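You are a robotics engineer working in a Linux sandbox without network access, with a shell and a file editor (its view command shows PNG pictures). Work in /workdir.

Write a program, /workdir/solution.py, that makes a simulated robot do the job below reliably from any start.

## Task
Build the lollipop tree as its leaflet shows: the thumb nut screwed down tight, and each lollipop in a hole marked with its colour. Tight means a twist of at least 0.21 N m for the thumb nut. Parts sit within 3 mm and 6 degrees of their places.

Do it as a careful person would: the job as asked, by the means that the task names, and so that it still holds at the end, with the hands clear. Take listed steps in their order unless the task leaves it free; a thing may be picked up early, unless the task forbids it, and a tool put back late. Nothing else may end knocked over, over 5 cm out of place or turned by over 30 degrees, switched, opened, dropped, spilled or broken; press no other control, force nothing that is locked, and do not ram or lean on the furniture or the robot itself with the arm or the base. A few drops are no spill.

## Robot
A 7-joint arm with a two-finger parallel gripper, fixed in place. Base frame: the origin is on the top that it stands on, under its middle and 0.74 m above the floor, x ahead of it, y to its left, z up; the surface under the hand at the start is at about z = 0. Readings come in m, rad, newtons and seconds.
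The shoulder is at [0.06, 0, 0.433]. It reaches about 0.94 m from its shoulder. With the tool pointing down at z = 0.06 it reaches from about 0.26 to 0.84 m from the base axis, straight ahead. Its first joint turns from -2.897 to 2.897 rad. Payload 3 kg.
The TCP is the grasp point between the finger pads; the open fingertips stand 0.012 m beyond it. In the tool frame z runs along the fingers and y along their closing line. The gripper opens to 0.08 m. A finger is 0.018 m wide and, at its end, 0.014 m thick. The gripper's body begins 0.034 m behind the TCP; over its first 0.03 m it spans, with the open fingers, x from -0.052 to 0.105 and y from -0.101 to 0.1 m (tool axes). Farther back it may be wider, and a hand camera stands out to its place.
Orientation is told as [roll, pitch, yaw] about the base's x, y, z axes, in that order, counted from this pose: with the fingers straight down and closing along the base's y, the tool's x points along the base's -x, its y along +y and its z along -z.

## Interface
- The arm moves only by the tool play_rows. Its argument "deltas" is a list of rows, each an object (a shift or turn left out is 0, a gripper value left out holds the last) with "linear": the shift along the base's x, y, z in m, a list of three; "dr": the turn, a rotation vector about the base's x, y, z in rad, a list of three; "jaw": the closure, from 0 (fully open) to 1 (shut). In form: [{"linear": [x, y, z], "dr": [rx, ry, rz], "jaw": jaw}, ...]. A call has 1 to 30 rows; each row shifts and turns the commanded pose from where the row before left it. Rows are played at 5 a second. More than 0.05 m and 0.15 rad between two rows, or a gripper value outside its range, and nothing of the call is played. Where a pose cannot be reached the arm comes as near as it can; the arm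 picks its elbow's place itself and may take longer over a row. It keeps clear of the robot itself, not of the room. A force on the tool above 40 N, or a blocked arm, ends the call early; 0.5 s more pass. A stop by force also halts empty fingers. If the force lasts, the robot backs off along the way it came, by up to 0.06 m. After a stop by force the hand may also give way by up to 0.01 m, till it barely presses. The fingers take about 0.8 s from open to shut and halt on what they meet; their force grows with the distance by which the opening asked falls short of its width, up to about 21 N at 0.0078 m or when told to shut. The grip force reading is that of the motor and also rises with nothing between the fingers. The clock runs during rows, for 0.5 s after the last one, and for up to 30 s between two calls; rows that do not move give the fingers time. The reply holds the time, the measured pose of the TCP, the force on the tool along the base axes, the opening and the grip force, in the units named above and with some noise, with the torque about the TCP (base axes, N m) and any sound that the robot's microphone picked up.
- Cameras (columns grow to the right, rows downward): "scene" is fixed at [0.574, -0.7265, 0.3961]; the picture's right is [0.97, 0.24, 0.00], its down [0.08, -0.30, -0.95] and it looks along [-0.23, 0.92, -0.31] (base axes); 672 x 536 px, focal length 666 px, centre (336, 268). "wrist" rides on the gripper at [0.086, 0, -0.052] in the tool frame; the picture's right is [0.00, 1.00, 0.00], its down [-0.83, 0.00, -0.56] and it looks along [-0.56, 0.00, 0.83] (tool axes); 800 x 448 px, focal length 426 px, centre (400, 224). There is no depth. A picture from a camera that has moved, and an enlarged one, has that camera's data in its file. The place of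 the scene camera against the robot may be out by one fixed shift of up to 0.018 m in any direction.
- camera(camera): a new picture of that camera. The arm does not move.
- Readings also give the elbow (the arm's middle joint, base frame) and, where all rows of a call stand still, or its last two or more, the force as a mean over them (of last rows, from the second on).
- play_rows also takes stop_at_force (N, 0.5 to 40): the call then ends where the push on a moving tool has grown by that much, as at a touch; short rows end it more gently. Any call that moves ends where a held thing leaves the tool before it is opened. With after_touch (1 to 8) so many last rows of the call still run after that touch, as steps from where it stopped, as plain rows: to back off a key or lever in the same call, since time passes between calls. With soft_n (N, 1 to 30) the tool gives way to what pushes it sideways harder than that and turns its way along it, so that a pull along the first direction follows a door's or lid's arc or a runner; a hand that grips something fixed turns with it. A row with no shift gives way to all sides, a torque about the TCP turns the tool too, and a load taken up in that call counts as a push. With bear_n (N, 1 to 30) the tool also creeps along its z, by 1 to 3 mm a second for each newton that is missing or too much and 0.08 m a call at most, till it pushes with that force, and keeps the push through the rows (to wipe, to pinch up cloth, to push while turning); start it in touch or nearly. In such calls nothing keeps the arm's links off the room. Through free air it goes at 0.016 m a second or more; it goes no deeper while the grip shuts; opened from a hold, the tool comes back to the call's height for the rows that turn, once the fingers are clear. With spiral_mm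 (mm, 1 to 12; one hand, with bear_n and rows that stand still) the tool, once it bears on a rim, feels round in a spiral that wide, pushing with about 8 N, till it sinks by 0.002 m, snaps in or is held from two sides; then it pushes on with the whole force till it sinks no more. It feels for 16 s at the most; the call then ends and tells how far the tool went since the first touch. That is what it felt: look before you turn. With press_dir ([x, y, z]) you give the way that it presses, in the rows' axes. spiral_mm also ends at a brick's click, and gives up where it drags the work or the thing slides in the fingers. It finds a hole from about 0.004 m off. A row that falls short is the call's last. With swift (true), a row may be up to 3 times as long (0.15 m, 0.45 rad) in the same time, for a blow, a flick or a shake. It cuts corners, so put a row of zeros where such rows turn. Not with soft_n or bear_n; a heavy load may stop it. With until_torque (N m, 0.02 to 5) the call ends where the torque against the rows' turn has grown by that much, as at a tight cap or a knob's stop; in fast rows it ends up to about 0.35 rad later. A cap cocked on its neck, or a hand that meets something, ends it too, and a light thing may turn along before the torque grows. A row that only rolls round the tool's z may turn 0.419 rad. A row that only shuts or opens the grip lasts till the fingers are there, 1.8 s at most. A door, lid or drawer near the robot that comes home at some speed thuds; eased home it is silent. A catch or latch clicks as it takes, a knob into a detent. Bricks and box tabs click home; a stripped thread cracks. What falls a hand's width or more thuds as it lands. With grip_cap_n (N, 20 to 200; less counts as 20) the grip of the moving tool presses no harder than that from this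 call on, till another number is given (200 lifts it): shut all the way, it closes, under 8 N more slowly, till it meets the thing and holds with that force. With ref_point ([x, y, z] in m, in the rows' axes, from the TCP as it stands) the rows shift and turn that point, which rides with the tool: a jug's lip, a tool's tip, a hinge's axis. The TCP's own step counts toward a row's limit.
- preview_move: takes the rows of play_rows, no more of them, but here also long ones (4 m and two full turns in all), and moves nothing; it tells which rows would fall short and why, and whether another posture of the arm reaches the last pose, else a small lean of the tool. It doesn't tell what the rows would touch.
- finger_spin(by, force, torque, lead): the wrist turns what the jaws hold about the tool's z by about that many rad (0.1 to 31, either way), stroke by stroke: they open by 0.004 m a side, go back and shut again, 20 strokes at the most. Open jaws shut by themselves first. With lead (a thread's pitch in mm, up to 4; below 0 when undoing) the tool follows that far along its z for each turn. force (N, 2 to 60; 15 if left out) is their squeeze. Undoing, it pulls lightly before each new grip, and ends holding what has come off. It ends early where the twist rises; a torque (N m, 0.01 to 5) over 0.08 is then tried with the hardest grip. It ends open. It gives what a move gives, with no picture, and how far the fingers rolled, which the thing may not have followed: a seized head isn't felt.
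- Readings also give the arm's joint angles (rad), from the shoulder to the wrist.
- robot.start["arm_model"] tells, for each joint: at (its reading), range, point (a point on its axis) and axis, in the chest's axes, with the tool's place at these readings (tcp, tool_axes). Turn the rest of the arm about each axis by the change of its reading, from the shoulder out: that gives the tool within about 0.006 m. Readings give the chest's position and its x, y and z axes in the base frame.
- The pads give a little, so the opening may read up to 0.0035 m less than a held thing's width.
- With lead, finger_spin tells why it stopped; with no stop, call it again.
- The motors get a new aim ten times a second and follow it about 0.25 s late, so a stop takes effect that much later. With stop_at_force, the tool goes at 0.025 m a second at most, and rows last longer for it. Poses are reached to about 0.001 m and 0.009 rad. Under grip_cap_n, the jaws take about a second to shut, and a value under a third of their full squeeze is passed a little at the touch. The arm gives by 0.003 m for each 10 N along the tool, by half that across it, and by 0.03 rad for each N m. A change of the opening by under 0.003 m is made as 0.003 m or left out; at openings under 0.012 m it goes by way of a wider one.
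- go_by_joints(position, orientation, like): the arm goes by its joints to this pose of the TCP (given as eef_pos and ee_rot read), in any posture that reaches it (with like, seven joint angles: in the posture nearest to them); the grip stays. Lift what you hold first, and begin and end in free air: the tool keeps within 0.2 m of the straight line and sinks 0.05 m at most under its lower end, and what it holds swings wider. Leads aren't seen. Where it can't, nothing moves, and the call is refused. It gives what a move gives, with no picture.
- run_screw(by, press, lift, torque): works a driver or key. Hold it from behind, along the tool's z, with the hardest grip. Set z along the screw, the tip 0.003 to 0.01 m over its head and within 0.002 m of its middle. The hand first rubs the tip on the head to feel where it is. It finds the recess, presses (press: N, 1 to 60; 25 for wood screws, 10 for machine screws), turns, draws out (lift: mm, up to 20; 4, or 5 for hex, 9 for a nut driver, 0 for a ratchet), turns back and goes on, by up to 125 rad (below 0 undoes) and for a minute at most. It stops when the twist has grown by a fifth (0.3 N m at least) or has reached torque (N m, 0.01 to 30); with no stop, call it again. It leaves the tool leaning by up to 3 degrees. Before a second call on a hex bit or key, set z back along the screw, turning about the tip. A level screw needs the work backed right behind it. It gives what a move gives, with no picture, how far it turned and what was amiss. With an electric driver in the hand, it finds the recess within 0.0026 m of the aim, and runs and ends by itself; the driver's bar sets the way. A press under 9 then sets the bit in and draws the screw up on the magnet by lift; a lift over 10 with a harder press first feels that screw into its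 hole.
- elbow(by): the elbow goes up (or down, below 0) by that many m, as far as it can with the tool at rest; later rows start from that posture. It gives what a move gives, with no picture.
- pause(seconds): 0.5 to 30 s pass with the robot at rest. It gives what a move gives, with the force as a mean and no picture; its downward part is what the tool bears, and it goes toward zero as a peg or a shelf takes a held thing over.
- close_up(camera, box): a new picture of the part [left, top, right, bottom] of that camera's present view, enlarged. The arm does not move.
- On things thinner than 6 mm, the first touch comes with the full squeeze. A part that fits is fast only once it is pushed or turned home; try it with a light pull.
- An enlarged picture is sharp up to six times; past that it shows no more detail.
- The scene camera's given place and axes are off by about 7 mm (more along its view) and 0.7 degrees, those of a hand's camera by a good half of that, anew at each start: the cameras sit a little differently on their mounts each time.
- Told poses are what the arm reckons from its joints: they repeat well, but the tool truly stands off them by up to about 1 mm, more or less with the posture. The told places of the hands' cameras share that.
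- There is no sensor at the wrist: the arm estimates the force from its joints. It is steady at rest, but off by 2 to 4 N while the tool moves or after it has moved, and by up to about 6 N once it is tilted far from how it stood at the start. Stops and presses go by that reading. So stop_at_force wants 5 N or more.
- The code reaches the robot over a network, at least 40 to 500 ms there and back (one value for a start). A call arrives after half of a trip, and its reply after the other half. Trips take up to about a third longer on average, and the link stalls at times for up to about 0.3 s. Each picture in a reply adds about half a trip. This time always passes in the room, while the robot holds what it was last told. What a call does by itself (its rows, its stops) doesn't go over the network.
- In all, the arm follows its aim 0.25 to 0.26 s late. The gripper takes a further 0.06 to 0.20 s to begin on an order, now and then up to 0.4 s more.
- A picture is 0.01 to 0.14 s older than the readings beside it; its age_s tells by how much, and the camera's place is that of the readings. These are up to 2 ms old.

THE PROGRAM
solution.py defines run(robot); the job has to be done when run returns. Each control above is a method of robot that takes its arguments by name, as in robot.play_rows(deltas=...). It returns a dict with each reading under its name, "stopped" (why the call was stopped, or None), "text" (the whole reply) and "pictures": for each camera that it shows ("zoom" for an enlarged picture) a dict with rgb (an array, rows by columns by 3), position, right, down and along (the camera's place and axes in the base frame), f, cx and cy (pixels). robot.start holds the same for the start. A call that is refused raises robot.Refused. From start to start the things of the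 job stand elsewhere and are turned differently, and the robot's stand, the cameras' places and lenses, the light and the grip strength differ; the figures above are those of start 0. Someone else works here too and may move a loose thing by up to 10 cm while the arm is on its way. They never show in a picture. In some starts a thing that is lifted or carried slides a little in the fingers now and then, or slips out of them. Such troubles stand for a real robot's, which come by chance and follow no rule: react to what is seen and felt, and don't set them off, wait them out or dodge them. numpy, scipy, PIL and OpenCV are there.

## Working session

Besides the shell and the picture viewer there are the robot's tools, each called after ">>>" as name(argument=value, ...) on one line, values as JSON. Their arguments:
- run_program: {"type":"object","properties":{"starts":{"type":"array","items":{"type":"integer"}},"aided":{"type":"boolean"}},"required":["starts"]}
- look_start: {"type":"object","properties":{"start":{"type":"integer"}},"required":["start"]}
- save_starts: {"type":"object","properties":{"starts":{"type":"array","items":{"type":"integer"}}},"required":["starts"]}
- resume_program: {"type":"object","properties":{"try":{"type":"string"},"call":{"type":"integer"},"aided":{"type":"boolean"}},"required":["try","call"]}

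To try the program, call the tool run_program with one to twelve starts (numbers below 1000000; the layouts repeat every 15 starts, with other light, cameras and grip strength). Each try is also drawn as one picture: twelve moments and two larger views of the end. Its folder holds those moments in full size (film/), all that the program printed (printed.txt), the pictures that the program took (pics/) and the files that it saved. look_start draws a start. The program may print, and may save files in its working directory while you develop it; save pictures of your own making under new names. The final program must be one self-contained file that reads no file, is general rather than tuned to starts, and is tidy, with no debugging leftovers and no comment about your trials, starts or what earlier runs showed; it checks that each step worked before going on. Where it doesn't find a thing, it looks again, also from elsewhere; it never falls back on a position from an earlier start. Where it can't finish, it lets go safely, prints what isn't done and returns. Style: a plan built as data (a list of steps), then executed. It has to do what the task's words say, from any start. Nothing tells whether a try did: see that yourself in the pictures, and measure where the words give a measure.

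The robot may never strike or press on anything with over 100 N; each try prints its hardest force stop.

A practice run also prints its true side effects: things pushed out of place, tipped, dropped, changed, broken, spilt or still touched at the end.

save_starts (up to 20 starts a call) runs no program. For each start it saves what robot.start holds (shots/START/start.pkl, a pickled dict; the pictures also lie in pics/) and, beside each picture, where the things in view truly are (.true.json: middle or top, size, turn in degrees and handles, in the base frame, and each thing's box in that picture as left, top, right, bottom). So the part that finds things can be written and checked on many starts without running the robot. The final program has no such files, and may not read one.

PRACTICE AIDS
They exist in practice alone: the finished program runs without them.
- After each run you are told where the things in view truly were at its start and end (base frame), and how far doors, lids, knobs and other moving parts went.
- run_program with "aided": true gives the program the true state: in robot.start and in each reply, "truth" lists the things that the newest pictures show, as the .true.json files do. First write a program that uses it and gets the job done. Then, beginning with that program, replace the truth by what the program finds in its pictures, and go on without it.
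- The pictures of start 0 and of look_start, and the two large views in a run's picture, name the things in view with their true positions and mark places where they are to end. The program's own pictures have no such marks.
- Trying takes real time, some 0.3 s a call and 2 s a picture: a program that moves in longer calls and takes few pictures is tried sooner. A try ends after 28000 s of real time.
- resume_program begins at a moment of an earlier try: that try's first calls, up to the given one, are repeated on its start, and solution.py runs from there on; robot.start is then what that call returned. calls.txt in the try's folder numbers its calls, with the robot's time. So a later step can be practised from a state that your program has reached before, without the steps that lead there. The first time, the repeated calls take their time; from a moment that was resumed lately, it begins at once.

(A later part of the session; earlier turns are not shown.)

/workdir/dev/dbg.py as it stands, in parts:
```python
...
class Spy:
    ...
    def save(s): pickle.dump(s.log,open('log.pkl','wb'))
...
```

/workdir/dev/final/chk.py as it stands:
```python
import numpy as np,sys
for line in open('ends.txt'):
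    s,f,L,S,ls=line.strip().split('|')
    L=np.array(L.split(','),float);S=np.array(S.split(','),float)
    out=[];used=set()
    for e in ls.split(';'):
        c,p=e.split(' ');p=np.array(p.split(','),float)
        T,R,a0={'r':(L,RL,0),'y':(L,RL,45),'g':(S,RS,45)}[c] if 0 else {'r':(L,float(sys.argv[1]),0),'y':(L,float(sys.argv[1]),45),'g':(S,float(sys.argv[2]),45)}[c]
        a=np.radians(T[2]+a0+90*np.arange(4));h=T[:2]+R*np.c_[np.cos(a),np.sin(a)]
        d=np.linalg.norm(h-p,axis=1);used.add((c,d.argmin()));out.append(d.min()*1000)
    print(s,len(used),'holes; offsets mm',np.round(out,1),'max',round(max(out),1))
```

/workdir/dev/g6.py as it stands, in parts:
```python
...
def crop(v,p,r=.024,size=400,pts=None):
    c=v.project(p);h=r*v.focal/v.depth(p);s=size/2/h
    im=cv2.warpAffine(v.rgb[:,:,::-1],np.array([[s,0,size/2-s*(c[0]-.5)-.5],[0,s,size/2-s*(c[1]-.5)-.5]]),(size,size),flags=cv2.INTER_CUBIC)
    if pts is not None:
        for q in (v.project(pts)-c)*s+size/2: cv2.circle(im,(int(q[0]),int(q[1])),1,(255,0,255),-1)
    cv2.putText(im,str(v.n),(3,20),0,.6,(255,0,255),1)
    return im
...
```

>>> run_program(starts=[179,180,181,182,183,184])

```text
start 179: the program ran to its end; ended at 1559 s after 682 calls; force stops 0; side effects: none; picture: runs/066_start179/film.png
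truly, at the start (base frame, m): lollipop tree foot middle [0.354, 0.098, 0.079], turned -25.0 degrees; large tier middle [0.498, 0.265, 0.03], turned -145.0 degrees; small tier middle [0.222, -0.05, 0.025], turned 20.0 degrees; red lollipop middle [0.278, -0.288, 0.052], turned -17.0 degrees; yellow lollipop middle [0.795, 0.243, 0.008], turned 46.0 degrees; red lollipop middle [0.435, -0.26, 0.008], turned -124.0 degrees; yellow lollipop middle [0.381, -0.362, 0.008], turned -103.0 degrees; red lollipop middle [0.507, -0.146, 0.008], turned -120.0 degrees; yellow lollipop middle [0.488, -0.174, 0.008], turned -107.0 degrees; red lollipop middle [0.795, 0.065, 0.008], turned -12.0 degrees; yellow lollipop middle [0.334, -0.424, 0.008], turned 155.0 degrees; green lollipop middle [0.446, -0.067, 0.008], turned -11.0 degrees; green lollipop middle [0.118, -0.197, 0.008], turned -62.0 degrees; green lollipop middle [0.524, 0.019, 0.008], turned 26.0 degrees; green lollipop middle [0.591, -0.07, 0.008], turned -36.0 degrees; thumb nut middle [0.384, -0.286, 0.013], turned 123.0 degrees
truly, at the end (base frame, m): lollipop tree foot middle [0.453, 0.099, 0.079], turned -25.0 degrees; large tier middle [0.453, 0.099, 0.065], turned 155.0 degrees; small tier middle [0.453, 0.099, 0.12], turned -25.0 degrees; red lollipop middle [0.384, 0.129, 0.085], turned 113.0 degrees; yellow lollipop middle [0.378, 0.074, 0.085], turned -120.0 degrees; red lollipop middle [0.42, 0.027, 0.085], turned -120.0 degrees; yellow lollipop middle [0.478, 0.024, 0.085], turned -105.0 degrees; red lollipop middle [0.524, 0.066, 0.085], turned -29.0 degrees; yellow lollipop middle [0.528, 0.126, 0.085], turned 16.0 degrees; red lollipop middle [0.483, 0.168, 0.085], turned 75.0 degrees; yellow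 lollipop middle [0.425, 0.169, 0.085], turned 75.0 degrees; green lollipop middle [0.464, 0.064, 0.145], turned -45.0 degrees; green lollipop middle [0.49, 0.11, 0.145], turned -68.0 degrees; green lollipop middle [0.419, 0.087, 0.145], turned 68.0 degrees; green lollipop middle [0.44, 0.136, 0.145], turned -116.0 degrees; thumb nut middle [0.453, 0.099, 0.158], turned -86.0 degrees
room round the foot: the green lollipop is not where it was; looking again
The tree is built.

start 180: the program ran to its end; ended at 1290 s after 587 calls; force stops 0; side effects: none; picture: runs/066_start180/film.png
truly, at the start (base frame, m): lollipop tree foot middle [0.272, 0.173, 0.079], turned -45.0 degrees; large tier middle [0.064, 0.315, 0.03], turned -45.0 degrees; small tier middle [0.203, -0.059, 0.025], turned -157.0 degrees; red lollipop middle [0.632, -0.08, 0.008], turned 28.0 degrees; yellow lollipop middle [0.344, 0.286, 0.008], turned -159.0 degrees; red lollipop middle [0.345, -0.156, 0.008], turned -81.0 degrees; yellow lollipop middle [0.51, -0.15, 0.008], turned 44.0 degrees; red lollipop middle [0.394, 0.211, 0.008], turned 43.0 degrees; yellow lollipop middle [0.489, 0.144, 0.008], turned 15.0 degrees; yellow lollipop middle [0.349, -0.064, 0.008], turned 78.0 degrees; green lollipop middle [0.677, 0.106, 0.008], turned -80.0 degrees; green lollipop middle [0.442, -0.105, 0.008], turned -7.0 degrees; green lollipop middle [0.56, 0.087, 0.008], turned 175.0 degrees; green lollipop middle [0.484, 0.208, 0.011], turned -75.0 degrees; thumb nut middle [0.262, 0.029, 0.013], turned 29.0 degrees; lollipop tree leaflet middle [0.487, 0.388, 0.133], turned -45.0 degrees
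truly, at the end (base frame, m): lollipop tree foot middle [0.369, 0.183, 0.079], turned -62.0 degrees; large tier middle [0.368, 0.183, 0.065], turned -151.0 degrees; small tier middle [0.369, 0.184, 0.12], turned 118.0 degrees; red lollipop middle [0.438, 0.221, 0.085], turned -15.0 degrees; yellow lollipop middle [0.389, 0.26, 0.085], turned 44.0 degrees; red lollipop middle [0.404, 0.118, 0.085], turned -45.0 degrees; yellow lollipop middle [0.442, 0.159, 0.085], turned -61.0 degrees; red lollipop middle [0.332, 0.25, 0.085], turned 78.0 degrees; yellow lollipop middle [0.346, 0.107, 0.085], turned -75.0 degrees; red lollipop middle [0.3, 0.147, 0.085], turned -90.0 degrees; yellow lollipop middle [0.293, 0.207, 0.085], turned 128.0 degrees; green lollipop middle [0.381, 0.222, 0.145], turned 53.0 degrees; green lollipop middle [0.359, 0.145, 0.145], turned -82.0 degrees; green lollipop middle [0.407, 0.174, 0.145], turned 52.0 degrees; green lollipop middle [0.334, 0.193, 0.145], turned 113.0 degrees; thumb nut middle [0.369, 0.183, 0.158], turned 142.0 degrees
The tree is built.

start 181: the program ran to its end; ended at 1134 s after 537 calls; force stops 0; side effects: none; picture: runs/066_start181/film.png
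truly, at the start (base frame, m): lollipop tree foot middle [0.224, -0.268, 0.079], turned -80.0 degrees; large tier middle [0.24, -0.068, 0.03], turned -96.0 degrees; small tier middle [0.037, -0.453, 0.025], turned -178.0 degrees; red lollipop middle [0.245, -0.442, 0.008], turned -35.0 degrees; yellow lollipop middle [0.422, 0.084, 0.008], turned 103.0 degrees; red lollipop middle [0.398, -0.356, 0.008], turned -11.0 degrees; yellow lollipop middle [0.112, -0.628, 0.009], turned -14.0 degrees; red lollipop middle [0.391, -0.222, 0.008], turned 93.0 degrees; yellow lollipop middle [0.424, -0.617, 0.008], turned -67.0 degrees; red lollipop middle [0.509, 0.051, 0.008], turned 54.0 degrees; yellow lollipop middle [0.241, -0.716, 0.008], turned -111.0 degrees; green lollipop middle [0.182, -0.548, 0.008], turned -48.0 degrees; green lollipop middle [0.506, -0.523, 0.009], turned 12.0 degrees; green lollipop middle [0.248, -0.336, 0.008], turned 87.0 degrees; green lollipop middle [0.287, 0.086, 0.009], turned 158.0 degrees; thumb nut middle [0.187, -0.434, 0.013], turned 22.0 degrees
truly, at the end (base frame, m): lollipop tree foot middle [0.278, -0.324, 0.079], turned -86.0 degrees; large tier middle [0.278, -0.324, 0.065], turned -176.0 degrees; small tier middle [0.279, -0.323, 0.12], turned -86.0 degrees; red lollipop middle [0.201, -0.33, 0.085], turned -149.0 degrees; yellow lollipop middle [0.33, -0.268, 0.085], turned 14.0 degrees; red lollipop middle [0.355, -0.318, 0.085], turned 44.0 degrees; yellow lollipop middle [0.222, -0.272, 0.085], turned 166.0 degrees; red lollipop middle [0.272, -0.249, 0.085], turned 114.0 degrees; yellow lollipop middle [0.338, -0.376, 0.085], turned -45.0 degrees; red lollipop middle [0.283, -0.402, 0.085], turned -121.0 degrees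; yellow lollipop middle [0.226, -0.384, 0.085], turned -120.0 degrees; green lollipop middle [0.247, -0.299, 0.145], turned -90.0 degrees; green lollipop middle [0.252, -0.354, 0.145], turned -112.0 degrees; green lollipop middle [0.302, -0.295, 0.145], turned -97.0 degrees; green lollipop middle [0.31, -0.35, 0.145], turned -69.0 degrees; thumb nut middle [0.278, -0.324, 0.158], turned 3.0 degrees
The tree is built.

start 182: the program ran to its end; ended at 1171 s after 555 calls; force stops 0; side effects: none; picture: runs/066_start182/film.png
truly, at the start (base frame, m): lollipop tree foot middle [0.282, -0.205, 0.079], turned -92.0 degrees; large tier middle [0.243, 0.0, 0.03], turned -86.0 degrees; small tier middle [0.068, -0.19, 0.025], turned 150.0 degrees; red lollipop middle [0.491, -0.568, 0.008], turned -101.0 degrees; yellow lollipop middle [0.376, 0.188, 0.009], turned 62.0 degrees; red lollipop middle [0.05, -0.489, 0.008], turned -78.0 degrees; yellow lollipop middle [0.124, -0.342, 0.008], turned -39.0 degrees; red lollipop middle [0.313, -0.316, 0.008], turned 49.0 degrees; yellow lollipop middle [0.19, -0.341, 0.008], turned -47.0 degrees; red lollipop middle [0.447, 0.074, 0.008], turned 36.0 degrees; yellow lollipop middle [0.35, -0.66, 0.008], turned 179.0 degrees; green lollipop middle [0.177, -0.473, 0.008], turned 24.0 degrees; green lollipop middle [0.259, -0.402, 0.009], turned 52.0 degrees; green lollipop middle [0.431, -0.444, 0.009], turned -83.0 degrees; green lollipop middle [0.417, -0.219, 0.009], turned 146.0 degrees; thumb nut middle [0.022, -0.323, 0.013], turned 121.0 degrees
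truly, at the end (base frame, m): lollipop tree foot middle [0.326, -0.285, 0.079], turned -102.0 degrees; large tier middle [0.326, -0.285, 0.065], turned -102.0 degrees; small tier middle [0.326, -0.285, 0.12], turned 168.0 degrees; red lollipop middle [0.308, -0.362, 0.085], turned -113.0 degrees; yellow lollipop middle [0.39, -0.241, 0.085], turned 52.0 degrees; red lollipop middle [0.249, -0.267, 0.085], turned 134.0 degrees; yellow lollipop middle [0.262, -0.325, 0.085], turned 172.0 degrees; red lollipop middle [0.342, -0.208, 0.085], turned 82.0 degrees; yellow lollipop middle [0.282, -0.218, 0.085], turned 113.0 degrees; red lollipop middle [0.403, -0.302, 0.085], turned -60.0 degrees; yellow lollipop middle [0.369, -0.352, 0.085], turned -60.0 degrees; green lollipop middle [0.347, -0.319, 0.145], turned -83.0 degrees; green lollipop middle [0.36, -0.264, 0.145], turned 29.0 degrees; green lollipop middle [0.305, -0.256, 0.145], turned -78.0 degrees; green lollipop middle [0.292, -0.307, 0.145], turned -67.0 degrees; thumb nut middle [0.326, -0.285, 0.158], turned -160.0 degrees
the foot within reach: the foot is not where it was; looking again
The tree is built.

start 183: the program ran to its end; ended at 1238 s after 584 calls; force stops 0; side effects: none; picture: runs/066_start183/film.png
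truly, at the start (base frame, m): lollipop tree foot middle [0.317, -0.159, 0.079], turned 35.0 degrees; large tier middle [0.244, 0.176, 0.03], turned -45.0 degrees; small tier middle [0.506, -0.278, 0.025], turned -118.0 degrees; red lollipop middle [0.513, -0.049, 0.009], turned -94.0 degrees; yellow lollipop middle [0.17, 0.371, 0.009], turned -104.0 degrees; red lollipop middle [0.526, 0.156, 0.008], turned 68.0 degrees; yellow lollipop middle [0.622, 0.021, 0.008], turned 74.0 degrees; red lollipop middle [0.374, 0.079, 0.008], turned -24.0 degrees; yellow lollipop middle [0.781, -0.092, 0.008], turned -177.0 degrees; red lollipop middle [0.422, 0.032, 0.008], turned 112.0 degrees; yellow lollipop middle [0.432, -0.051, 0.008], turned -95.0 degrees; green lollipop middle [0.79, -0.205, 0.008], turned -163.0 degrees; green lollipop middle [0.495, 0.111, 0.008], turned 34.0 degrees; green lollipop middle [0.681, -0.259, 0.008], turned -28.0 degrees; green lollipop middle [0.487, 0.007, 0.008], turned 57.0 degrees; thumb nut middle [0.271, -0.028, 0.013], turned 75.0 degrees
truly, at the end (base frame, m): lollipop tree foot middle [0.435, -0.16, 0.079], turned 32.0 degrees; large tier middle [0.435, -0.16, 0.065], turned -58.0 degrees; small tier middle [0.435, -0.16, 0.12], turned -58.0 degrees; red lollipop middle [0.371, -0.2, 0.085], turned 156.0 degrees; yellow lollipop middle [0.453, -0.082, 0.085], turned 98.0 degrees; red lollipop middle [0.476, -0.225, 0.085], turned -59.0 degrees; yellow lollipop middle [0.512, -0.179, 0.085], turned -53.0 degrees; red lollipop middle [0.396, -0.097, 0.085], turned 151.0 degrees; yellow lollipop middle [0.418, -0.235, 0.085], turned -113.0 degrees; red lollipop middle [0.503, -0.12, 0.085], turned -143.0 degrees; yellow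 lollipop middle [0.362, -0.144, 0.085], turned -165.0 degrees; green lollipop middle [0.475, -0.169, 0.145], turned -7.0 degrees; green lollipop middle [0.429, -0.198, 0.145], turned -38.0 degrees; green lollipop middle [0.399, -0.15, 0.145], turned -60.0 degrees; green lollipop middle [0.445, -0.124, 0.145], turned -30.0 degrees; thumb nut middle [0.435, -0.16, 0.158], turned 89.0 degrees
room round the foot: the red lollipop is not where it was; looking again
room round the foot: the red lollipop is not where it was; looking again
The tree is built.

start 184: the program ran to its end; ended at 1370 s after 592 calls; force stops 0; side effects: none; picture: runs/066_start184/film.png
truly, at the start (base frame, m): lollipop tree foot middle [0.385, -0.06, 0.079], turned -135.0 degrees; large tier middle [0.476, 0.154, 0.03], turned -144.0 degrees; small tier middle [0.217, -0.083, 0.025], turned -134.0 degrees; red lollipop middle [0.339, -0.16, 0.008], turned -109.0 degrees; yellow lollipop middle [0.834, -0.035, 0.008], turned -150.0 degrees; red lollipop middle [0.089, -0.371, 0.009], turned -42.0 degrees; yellow lollipop middle [0.51, -0.188, 0.008], turned 69.0 degrees; yellow lollipop middle [0.523, -0.109, 0.008], turned 56.0 degrees; red lollipop middle [0.762, -0.048, 0.008], turned 137.0 degrees; yellow lollipop middle [0.422, -0.224, 0.008], turned -148.0 degrees; green lollipop middle [0.045, -0.165, 0.009], turned -161.0 degrees; green lollipop middle [0.126, -0.217, 0.008], turned -48.0 degrees; green lollipop middle [0.658, -0.032, 0.008], turned -7.0 degrees; thumb nut middle [0.391, -0.482, 0.013], turned -132.0 degrees; long lollipop block middle [0.63, 0.063, 0.014], turned -144.0 degrees
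truly, at the end (base frame, m): lollipop tree foot middle [0.437, -0.029, 0.079], turned -133.0 degrees; large tier middle [0.437, -0.029, 0.065], turned -44.0 degrees; small tier middle [0.437, -0.029, 0.12], turned -134.0 degrees; red lollipop middle [0.381, 0.024, 0.085], turned 133.0 degrees; yellow lollipop middle [0.437, 0.049, 0.085], turned -67.0 degrees; red lollipop middle [0.492, 0.025, 0.085], turned -151.0 degrees; yellow lollipop middle [0.439, -0.109, 0.085], turned -52.0 degrees; red lollipop middle [0.384, -0.085, 0.085], turned -127.0 degrees; yellow lollipop middle [0.516, -0.028, 0.085], turned -30.0 degrees; red lollipop middle [0.493, -0.085, 0.085], turned -83.0 degrees; yellow lollipop middle [0.358, -0.03, 0.085], turned -142.0 degrees; green lollipop middle [0.477, -0.029, 0.145], turned -52.0 degrees; green lollipop middle [0.434, 0.008, 0.145], turned 17.0 degrees; green lollipop middle [0.44, -0.068, 0.145], turned -31.0 degrees; green lollipop middle [0.401, -0.029, 0.145], turned 17.0 degrees; thumb nut middle [0.437, -0.029, 0.158], turned -108.0 degrees
red lollipop 3 in its hole: the red lollipop is not where it was; looking again
The tree is built.
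```

>>> run_program(starts=[185,186,187,188,189,190])

```text
start 185: the program ran to its end; ended at 1244 s after 498 calls; force stops 0; side effects: none; picture: runs/067_start185/film.png
truly, at the start (base frame, m): lollipop tree foot middle [0.455, 0.004, 0.079], turned 127.0 degrees; large tier middle [0.246, 0.094, 0.03], turned -33.0 degrees; small tier middle [0.468, -0.397, 0.025], turned -68.0 degrees; red lollipop middle [0.869, -0.178, 0.008], turned -26.0 degrees; yellow lollipop middle [0.539, 0.083, 0.008], turned -64.0 degrees; red lollipop middle [0.649, -0.034, 0.008], turned 47.0 degrees; yellow lollipop middle [0.354, -0.241, 0.008], turned -53.0 degrees; red lollipop middle [0.311, -0.127, 0.008], turned -120.0 degrees; yellow lollipop middle [0.802, -0.264, 0.008], turned 10.0 degrees; red lollipop middle [0.183, 0.355, 0.008], turned 176.0 degrees; yellow lollipop middle [0.503, -0.098, 0.008], turned 65.0 degrees; green lollipop middle [0.794, -0.168, 0.008], turned -44.0 degrees; green lollipop middle [0.581, -0.337, 0.008], turned -84.0 degrees; green lollipop middle [0.726, -0.098, 0.009], turned 12.0 degrees; green lollipop middle [0.377, 0.358, 0.009], turned -106.0 degrees; thumb nut middle [0.495, -0.265, 0.013], turned 17.0 degrees
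truly, at the end (base frame, m): lollipop tree foot middle [0.455, 0.004, 0.079], turned 129.0 degrees; large tier middle [0.454, 0.004, 0.065], turned -141.0 degrees; small tier middle [0.455, 0.004, 0.12], turned -51.0 degrees; red lollipop middle [0.404, 0.065, 0.085], turned 97.0 degrees; yellow lollipop middle [0.378, 0.01, 0.085], turned -173.0 degrees; red lollipop middle [0.5, -0.056, 0.085], turned -75.0 degrees; yellow lollipop middle [0.445, -0.075, 0.085], turned -128.0 degrees; red lollipop middle [0.517, 0.053, 0.085], turned -30.0 degrees; yellow lollipop middle [0.531, -0.007, 0.085], turned -61.0 degrees; red lollipop middle [0.394, -0.044, 0.085], turned -135.0 degrees; yellow lollipop middle [0.461, 0.083, 0.085], turned 112.0 degrees; green lollipop middle [0.456, 0.042, 0.145], turned 112.0 degrees; green lollipop middle [0.418, 0.009, 0.145], turned 15.0 degrees; green lollipop middle [0.453, -0.035, 0.145], turned -37.0 degrees; green lollipop middle [0.495, 0.0, 0.145], turned 123.0 degrees; thumb nut middle [0.455, 0.004, 0.158], turned -156.0 degrees
the small tier on the post: the small tier is not where it was; looking again
green lollipop 4 in its hole: the green lollipop is not where it was; looking again
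The tree is built.

start 186: the program ran to its end; ended at 1398 s after 558 calls; force stops 0; side effects: none; picture: runs/067_start186/film.png
truly, at the start (base frame, m): lollipop tree foot middle [0.318, -0.26, 0.079], turned -92.0 degrees; large tier middle [0.227, -0.049, 0.03], turned -95.0 degrees; small tier middle [0.196, -0.4, 0.025], turned 96.0 degrees; red lollipop middle [0.29, -0.485, 0.008], turned 38.0 degrees; yellow lollipop middle [0.308, 0.116, 0.008], turned -26.0 degrees; red lollipop middle [0.488, -0.519, 0.009], turned 72.0 degrees; yellow lollipop middle [0.108, -0.51, 0.008], turned -95.0 degrees; red lollipop middle [0.485, -0.083, 0.008], turned -42.0 degrees; yellow lollipop middle [0.287, -0.627, 0.008], turned -59.0 degrees; red lollipop middle [0.456, -0.247, 0.008], turned 128.0 degrees; yellow lollipop middle [0.58, -0.555, 0.008], turned -79.0 degrees; green lollipop middle [0.175, -0.62, 0.008], turned -1.0 degrees; green lollipop middle [0.414, -0.288, 0.016], turned -40.0 degrees; green lollipop middle [0.221, -0.281, 0.016], turned -148.0 degrees; green lollipop middle [0.418, -0.348, 0.008], turned 43.0 degrees; thumb nut middle [0.477, -0.38, 0.013], turned 53.0 degrees
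truly, at the end (base frame, m): lollipop tree foot middle [0.337, -0.337, 0.079], turned -93.0 degrees; large tier middle [0.337, -0.337, 0.065], turned 177.0 degrees; small tier middle [0.337, -0.337, 0.12], turned 87.0 degrees; red lollipop middle [0.344, -0.259, 0.085], turned 49.0 degrees; yellow lollipop middle [0.277, -0.388, 0.085], turned -142.0 degrees; red lollipop middle [0.332, -0.416, 0.085], turned -113.0 degrees; yellow lollipop middle [0.287, -0.281, 0.085], turned 121.0 degrees; red lollipop middle [0.416, -0.343, 0.085], turned -68.0 degrees; yellow lollipop middle [0.395, -0.286, 0.085], turned 37.0 degrees; red lollipop middle [0.259, -0.331, 0.085], turned 174.0 degrees; yellow lollipop middle [0.386, -0.396, 0.085], turned -53.0 degrees; green lollipop middle [0.362, -0.365, 0.145], turned -76.0 degrees; green lollipop middle [0.31, -0.307, 0.145], turned 178.0 degrees; green lollipop middle [0.309, -0.365, 0.145], turned -110.0 degrees; green lollipop middle [0.367, -0.309, 0.145], turned 35.0 degrees; thumb nut middle [0.337, -0.337, 0.158], turned 111.0 degrees
The tree is built.

start 187: the program ran to its end; ended at 1285 s after 532 calls; force stops 0; side effects: none; picture: runs/067_start187/film.png
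truly, at the start (base frame, m): lollipop tree foot middle [0.395, 0.091, 0.079], turned 52.0 degrees; large tier middle [0.609, 0.202, 0.03], turned -132.0 degrees; red lollipop middle [0.289, -0.335, 0.008], turned -74.0 degrees; yellow lollipop middle [0.647, -0.047, 0.008], turned -68.0 degrees; red lollipop middle [0.259, -0.075, 0.008], turned -143.0 degrees; yellow lollipop middle [0.181, -0.155, 0.008], turned -119.0 degrees; red lollipop middle [0.593, -0.088, 0.008], turned -162.0 degrees; yellow lollipop middle [0.487, -0.105, 0.008], turned 57.0 degrees; red lollipop middle [0.833, 0.225, 0.008], turned -7.0 degrees; yellow lollipop middle [0.442, -0.027, 0.008], turned -75.0 degrees; green lollipop middle [0.08, -0.218, 0.008], turned 36.0 degrees; green lollipop middle [0.432, -0.227, 0.009], turned -105.0 degrees; green lollipop middle [0.402, -0.104, 0.008], turned 3.0 degrees; green lollipop middle [0.524, -0.061, 0.008], turned 4.0 degrees; thumb nut middle [0.317, -0.42, 0.013], turned 65.0 degrees; wide lollipop block middle [0.322, -0.209, 0.014], turned -135.0 degrees
truly, at the end (base frame, m): lollipop tree foot middle [0.454, 0.09, 0.079], turned 50.0 degrees; large tier middle [0.453, 0.09, 0.065], turned 140.0 degrees; small tier middle [0.453, 0.09, 0.12], turned -40.0 degrees; red lollipop middle [0.505, 0.15, 0.085], turned 15.0 degrees; yellow lollipop middle [0.531, 0.097, 0.085], turned 1.0 degrees; red lollipop middle [0.396, 0.141, 0.085], turned 135.0 degrees; yellow lollipop middle [0.445, 0.169, 0.085], turned 134.0 degrees; red lollipop middle [0.405, 0.032, 0.085], turned -150.0 degrees; yellow lollipop middle [0.46, 0.014, 0.085], turned -121.0 degrees; red lollipop middle [0.514, 0.04, 0.085], turned -14.0 degrees; yellow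 lollipop middle [0.374, 0.082, 0.085], turned 173.0 degrees; green lollipop middle [0.459, 0.053, 0.145], turned -42.0 degrees; green lollipop middle [0.493, 0.094, 0.145], turned -99.0 degrees; green lollipop middle [0.417, 0.086, 0.145], turned -15.0 degrees; green lollipop middle [0.452, 0.13, 0.145], turned 23.0 degrees; thumb nut middle [0.454, 0.09, 0.158], turned -179.0 degrees
green lollipop 4 in its hole: the green lollipop is not where it was; looking again
The tree is built.

start 188: the program ran to its end; ended at 1144 s after 517 calls; force stops 0; side effects: none; picture: runs/067_start188/film.png
truly, at the start (base frame, m): lollipop tree foot middle [0.408, -0.03, 0.079], turned -49.0 degrees; large tier middle [0.257, 0.131, 0.03], turned -58.0 degrees; small tier middle [0.483, -0.198, 0.025], turned 135.0 degrees; red lollipop middle [0.525, 0.054, 0.008], turned 112.0 degrees; yellow lollipop middle [0.151, 0.36, 0.008], turned 96.0 degrees; red lollipop middle [0.332, -0.173, 0.008], turned -117.0 degrees; yellow lollipop middle [0.523, 0.107, 0.008], turned -7.0 degrees; red lollipop middle [0.394, 0.412, 0.008], turned 154.0 degrees; yellow lollipop middle [0.829, -0.08, 0.008], turned 1.0 degrees; red lollipop middle [0.208, 0.307, 0.008], turned 75.0 degrees; yellow lollipop middle [0.693, -0.003, 0.008], turned 35.0 degrees; green lollipop middle [0.615, 0.048, 0.008], turned 92.0 degrees; green lollipop middle [0.763, -0.244, 0.009], turned -127.0 degrees; green lollipop middle [0.557, -0.141, 0.009], turned -62.0 degrees; green lollipop middle [0.478, 0.184, 0.009], turned 40.0 degrees; thumb nut middle [0.548, -0.367, 0.013], turned 77.0 degrees
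truly, at the end (base frame, m): lollipop tree foot middle [0.408, -0.031, 0.079], turned -50.0 degrees; large tier middle [0.408, -0.031, 0.065], turned -50.0 degrees; small tier middle [0.408, -0.031, 0.12], turned -140.0 degrees; red lollipop middle [0.358, 0.03, 0.085], turned 104.0 degrees; yellow lollipop middle [0.403, -0.11, 0.085], turned -71.0 degrees; red lollipop middle [0.348, -0.082, 0.085], turned -105.0 degrees; yellow lollipop middle [0.416, 0.047, 0.085], turned 82.0 degrees; red lollipop middle [0.467, 0.021, 0.085], turned 30.0 degrees; yellow lollipop middle [0.332, -0.023, 0.085], turned -142.0 degrees; red lollipop middle [0.458, -0.09, 0.085], turned -37.0 degrees; yellow lollipop middle [0.486, -0.039, 0.085], turned -54.0 degrees; green lollipop middle [0.447, -0.036, 0.145], turned -30.0 degrees; green lollipop middle [0.409, 0.009, 0.145], turned 53.0 degrees; green lollipop middle [0.407, -0.069, 0.145], turned -30.0 degrees; green lollipop middle [0.372, -0.028, 0.145], turned -54.0 degrees; thumb nut middle [0.408, -0.031, 0.158], turned 152.0 degrees
the small tier on the post: the small tier is not where it was; looking again
The tree is built.

start 189: the program ran to its end; ended at 1195 s after 566 calls; force stops 0; side effects: none; picture: runs/067_start189/film.png
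truly, at the start (base frame, m): lollipop tree foot middle [0.303, -0.22, 0.079], turned 81.0 degrees; large tier middle [0.25, -0.03, 0.03], turned -91.0 degrees; small tier middle [0.113, -0.38, 0.025], turned 77.0 degrees; red lollipop middle [0.363, -0.65, 0.008], turned -84.0 degrees; yellow lollipop middle [0.476, 0.134, 0.008], turned 55.0 degrees; red lollipop middle [0.491, -0.396, 0.009], turned -50.0 degrees; yellow lollipop middle [0.479, -0.22, 0.008], turned -36.0 degrees; red lollipop middle [0.094, -0.248, 0.008], turned -175.0 degrees; yellow lollipop middle [0.198, -0.185, 0.008], turned -107.0 degrees; red lollipop middle [0.35, 0.12, 0.009], turned -136.0 degrees; yellow lollipop middle [0.411, -0.323, 0.008], turned -95.0 degrees; green lollipop middle [0.492, -0.451, 0.047], turned -25.0 degrees; green lollipop middle [0.223, -0.585, 0.009], turned -95.0 degrees; green lollipop middle [0.24, -0.332, 0.008], turned -48.0 degrees; green lollipop middle [0.408, -0.264, 0.008], turned -70.0 degrees; thumb nut middle [0.098, -0.524, 0.013], turned -156.0 degrees
truly, at the end (base frame, m): lollipop tree foot middle [0.345, -0.263, 0.079], turned 81.0 degrees; large tier middle [0.345, -0.263, 0.065], turned 171.0 degrees; small tier middle [0.345, -0.263, 0.12], turned 81.0 degrees; red lollipop middle [0.423, -0.276, 0.085], turned -30.0 degrees; yellow lollipop middle [0.39, -0.327, 0.085], turned -67.0 degrees; red lollipop middle [0.355, -0.189, 0.085], turned -148.0 degrees; yellow lollipop middle [0.281, -0.31, 0.085], turned -105.0 degrees; red lollipop middle [0.267, -0.252, 0.085], turned -165.0 degrees; yellow lollipop middle [0.407, -0.218, 0.085], turned 45.0 degrees; red lollipop middle [0.332, -0.341, 0.085], turned 96.0 degrees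; yellow lollipop middle [0.297, -0.202, 0.085], turned 127.0 degrees; green lollipop middle [0.368, -0.295, 0.145], turned -126.0 degrees; green lollipop middle [0.378, -0.241, 0.145], turned 16.0 degrees; green lollipop middle [0.323, -0.23, 0.145], turned -105.0 degrees; green lollipop middle [0.312, -0.285, 0.145], turned -104.0 degrees; thumb nut middle [0.345, -0.263, 0.158], turned 34.0 degrees
room round the foot: there is no way to get there; looking again
room round the foot: the red lollipop is not where it was; looking again
red lollipop 3 in its hole: the red lollipop is not where it was; looking again
The tree is built.

start 190: the program ran to its end; ended at 1342 s after 601 calls; force stops 0; side effects: none; picture: runs/067_start190/film.png
truly, at the start (base frame, m): lollipop tree foot middle [0.421, 0.016, 0.079], turned -48.0 degrees; large tier middle [0.234, 0.145, 0.03], turned -40.0 degrees; small tier middle [0.265, -0.109, 0.025], turned 34.0 degrees; red lollipop middle [0.705, -0.033, 0.008], turned -49.0 degrees; yellow lollipop middle [0.155, 0.302, 0.008], turned -112.0 degrees; red lollipop middle [0.431, -0.321, 0.008], turned -53.0 degrees; yellow lollipop middle [0.795, -0.073, 0.008], turned -176.0 degrees; red lollipop middle [0.495, -0.1, 0.008], turned -56.0 degrees; yellow lollipop middle [0.747, -0.118, 0.008], turned -138.0 degrees; red lollipop middle [0.268, 0.404, 0.008], turned 163.0 degrees; yellow lollipop middle [0.736, -0.274, 0.008], turned 34.0 degrees; green lollipop middle [0.543, -0.267, 0.009], turned -60.0 degrees; green lollipop middle [0.488, 0.154, 0.009], turned 146.0 degrees; green lollipop middle [0.442, -0.204, 0.009], turned -120.0 degrees; green lollipop middle [0.551, 0.074, 0.009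], turned -122.0 degrees; thumb nut middle [0.636, 0.045, 0.013], turned 34.0 degrees
truly, at the end (base frame, m): lollipop tree foot middle [0.512, 0.05, 0.079], turned -49.0 degrees; large tier middle [0.512, 0.05, 0.065], turned -49.0 degrees; small tier middle [0.512, 0.05, 0.12], turned 41.0 degrees; red lollipop middle [0.459, 0.11, 0.085], turned 151.0 degrees; yellow lollipop middle [0.437, 0.056, 0.085], turned 120.0 degrees; red lollipop middle [0.453, -0.002, 0.085], turned -105.0 degrees; yellow lollipop middle [0.591, 0.045, 0.085], turned -7.0 degrees; red lollipop middle [0.563, -0.005, 0.085], turned -82.0 degrees; yellow lollipop middle [0.504, -0.025, 0.085], turned -97.0 degrees; red lollipop middle [0.571, 0.102, 0.085], turned 15.0 degrees; yellow lollipop middle [0.518, 0.127, 0.085], turned 90.0 degrees; green lollipop middle [0.551, 0.046, 0.145], turned -14.0 degrees; green lollipop middle [0.508, 0.011, 0.145], turned -121.0 degrees; green lollipop middle [0.513, 0.086, 0.145], turned -37.0 degrees; green lollipop middle [0.473, 0.055, 0.145], turned 129.0 degrees; thumb nut middle [0.512, 0.05, 0.158], turned 47.0 degrees
room round the foot: the green lollipop is not where it was; looking again
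room round the foot: the green lollipop is not where it was; looking again
The tree is built.
```

```bash
cd /workdir/dev/final; cat > ends.txt <<'E'
179|f|0.453,0.099,155|0.453,0.099,-25|r 0.384,0.129;y 0.378,0.074;r 0.42,0.027;y 0.478,0.024;r 0.524,0.066;y 0.528,0.126;r 0.483,0.168;y 0.425,0.169;g 0.464,0.064;g 0.49,0.11;g 0.419,0.087;g 0.44,0.136
180|f|0.368,0.183,-151|0.369,0.184,118|r 0.438,0.221;y 0.389,0.26;r 0.404,0.118;y 0.442,0.159;r 0.332,0.25;y 0.346,0.107;r 0.3,0.147;y 0.293,0.207;g 0.381,0.222;g 0.359,0.145;g 0.407,0.174;g 0.334,0.193
181|f|0.278,-0.324,-176|0.279,-0.323,-86|r 0.201,-0.33;y 0.33,-0.268;r 0.355,-0.318;y 0.222,-0.272;r 0.272,-0.249;y 0.338,-0.376;r 0.283,-0.402;y 0.226,-0.384;g 0.247,-0.299;g 0.252,-0.354;g 0.302,-0.295;g 0.31,-0.35
182|f|0.326,-0.285,-102|0.326,-0.285,168|r 0.308,-0.362;y 0.39,-0.241;r 0.249,-0.267;y 0.262,-0.325;r 0.342,-0.208;y 0.282,-0.218;r 0.403,-0.302;y 0.369,-0.352;g 0.347,-0.319;g 0.36,-0.264;g 0.305,-0.256;g 0.292,-0.307
183|f|0.435,-0.16,-58|0.435,-0.16,-58|r 0.371,-0.2;y 0.453,-0.082;r 0.476,-0.225;y 0.512,-0.179;r 0.396,-0.097;y 0.418,-0.235;r 0.503,-0.12;y 0.362,-0.144;g 0.475,-0.169;g 0.429,-0.198;g 0.399,-0.15;g 0.445,-0.124
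184|f|0.437,-0.029,-44|0.437,-0.029,-134|r 0.381,0.024;y 0.437,0.049;r 0.492,0.025;y 0.439,-0.109;r 0.384,-0.085;y 0.516,-0.028;r 0.493,-0.085;y 0.358,-0.03;g 0.477,-0.029;g 0.434,0.008;g 0.44,-0.068;g 0.401,-0.029
185|f|0.454,0.004,-141|0.455,0.004,-51|r 0.404,0.065;y 0.378,0.01;r 0.5,-0.056;y 0.445,-0.075;r 0.517,0.053;y 0.531,-0.007;r 0.394,-0.044;y 0.461,0.083;g 0.456,0.042;g 0.418,0.009;g 0.453,-0.035;g 0.495,0.0
186|f|0.337,-0.337,177|0.337,-0.337,87|r 0.344,-0.259;y 0.277,-0.388;r 0.332,-0.416;y 0.287,-0.281;r 0.416,-0.343;y 0.395,-0.286;r 0.259,-0.331;y 0.386,-0.396;g 0.362,-0.365;g 0.31,-0.307;g 0.309,-0.365;g 0.367,-0.309
187|f|0.453,0.09,140|0.453,0.09,-40|r 0.505,0.15;y 0.531,0.097;r 0.396,0.141;y 0.445,0.169;r 0.405,0.032;y 0.46,0.014;r 0.514,0.04;y 0.374,0.082;g 0.459,0.053;g 0.493,0.094;g 0.417,0.086;g 0.452,0.13
188|f|0.408,-0.031,-50|0.408,-0.031,-140|r 0.358,0.03;y 0.403,-0.11;r 0.348,-0.082;y 0.416,0.047;r 0.467,0.021;y 0.332,-0.023;r 0.458,-0.09;y 0.486,-0.039;g 0.447,-0.036;g 0.409,0.009;g 0.407,-0.069;g 0.372,-0.028
189|f|0.345,-0.263,171|0.345,-0.263,81|r 0.423,-0.276;y 0.39,-0.327;r 0.355,-0.189;y 0.281,-0.31;r 0.267,-0.252;y 0.407,-0.218;r 0.332,-0.341;y 0.297,-0.202;g 0.368,-0.295;g 0.378,-0.241;g 0.323,-0.23;g 0.312,-0.285
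190|f|0.512,0.05,-49|0.512,0.05,41|r 0.459,0.11;y 0.437,0.056;r 0.453,-0.002;y 0.591,0.045;r 0.563,-0.005;y 0.504,-0.025;r 0.571,0.102;y 0.518,0.127;g 0.551,0.046;g 0.508,0.011;g 0.513,0.086;g 0.473,0.055
E
python3 chk.py 0.077 0.038; cd /workdir; python3 - <<'E'
from PIL import Image
import glob
ds=sorted(glob.glob('runs/06[67]_start*'))
im=Image.new('RGB',(1920,1200))
for k,d in enumerate(ds):
    f=Image.open(d+'/film.png').convert('RGB')
    a=f.crop((640,600,1280,1000)).resize((480,300)); b=f.crop((960,400,1280,600)).resize((160,100))
    im.paste(f.crop((640,600,1280,1000)).resize((640,400)).resize((480,300)),(480*(k%4),400*(k//4)));im.paste(b,(480*(k%4),400*(k//4)+300))
im.save('dev/t.png')
E
```

```text
179 12 holes; offsets mm [2.7 3.  2.3 3.  1.3 2.7 2.7 2.9 2.1 2.4 2.  1.3] max 3.0
180 12 holes; offsets mm [2.7 3.  2.7 2.8 1.4 2.1 1.5 2.9 1.9 2.9 2.  2.5] max 3.0
181 12 holes; offsets mm [0.7 2.6 0.7 2.6 1.9 2.4 1.2 2.4 3.4 3.1 2.  3.1] max 3.4
182 12 holes; offsets mm [2.6 2.1 2.6 2.  1.7 3.2 2.  2.6 2.2 2.2 2.9 2.5] max 3.2
183 12 holes; offsets mm [1.5 3.  0.4 2.6 2.9 0.3 2.8 2.4 3.  2.7 1.8 1.8] max 3.0
184 12 holes; offsets mm [0.8 1.7 2.1 3.1 0.8 2.  2.6 2.  2.1 2.5 2.5 2.1] max 3.1
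185 12 holes; offsets mm [1.9 2.1 2.5 2.6 3.2 3.  0.5 2.6 3.  1.3 2.3 2.2] max 3.2
186 12 holes; offsets mm [3.2 2.8 2.3 2.  2.9 0.9 2.3 3.1 0.5 2.4 2.6 3.1] max 3.2
187 12 holes; offsets mm [2.7 1.3 2.5 2.6 1.8 0.8 2.1 2.6 2.8 2.3 2.  3.2] max 3.2
188 12 holes; offsets mm [2.1 2.9 1.8 1.8 2.5 1.5 0.5 1.8 2.  3.2 2.3 1.9] max 3.2
189 12 holes; offsets mm [2.2 1.7 2.9 2.4 2.2 0.4 2.2 3.  1.4 2.3 2.3 2.3] max 3.0
190 12 holes; offsets mm [3.1 1.9 1.7 2.2 3.1 3.2 1.7 0.7 1.7 1.7 2.5 2.6] max 3.2
```

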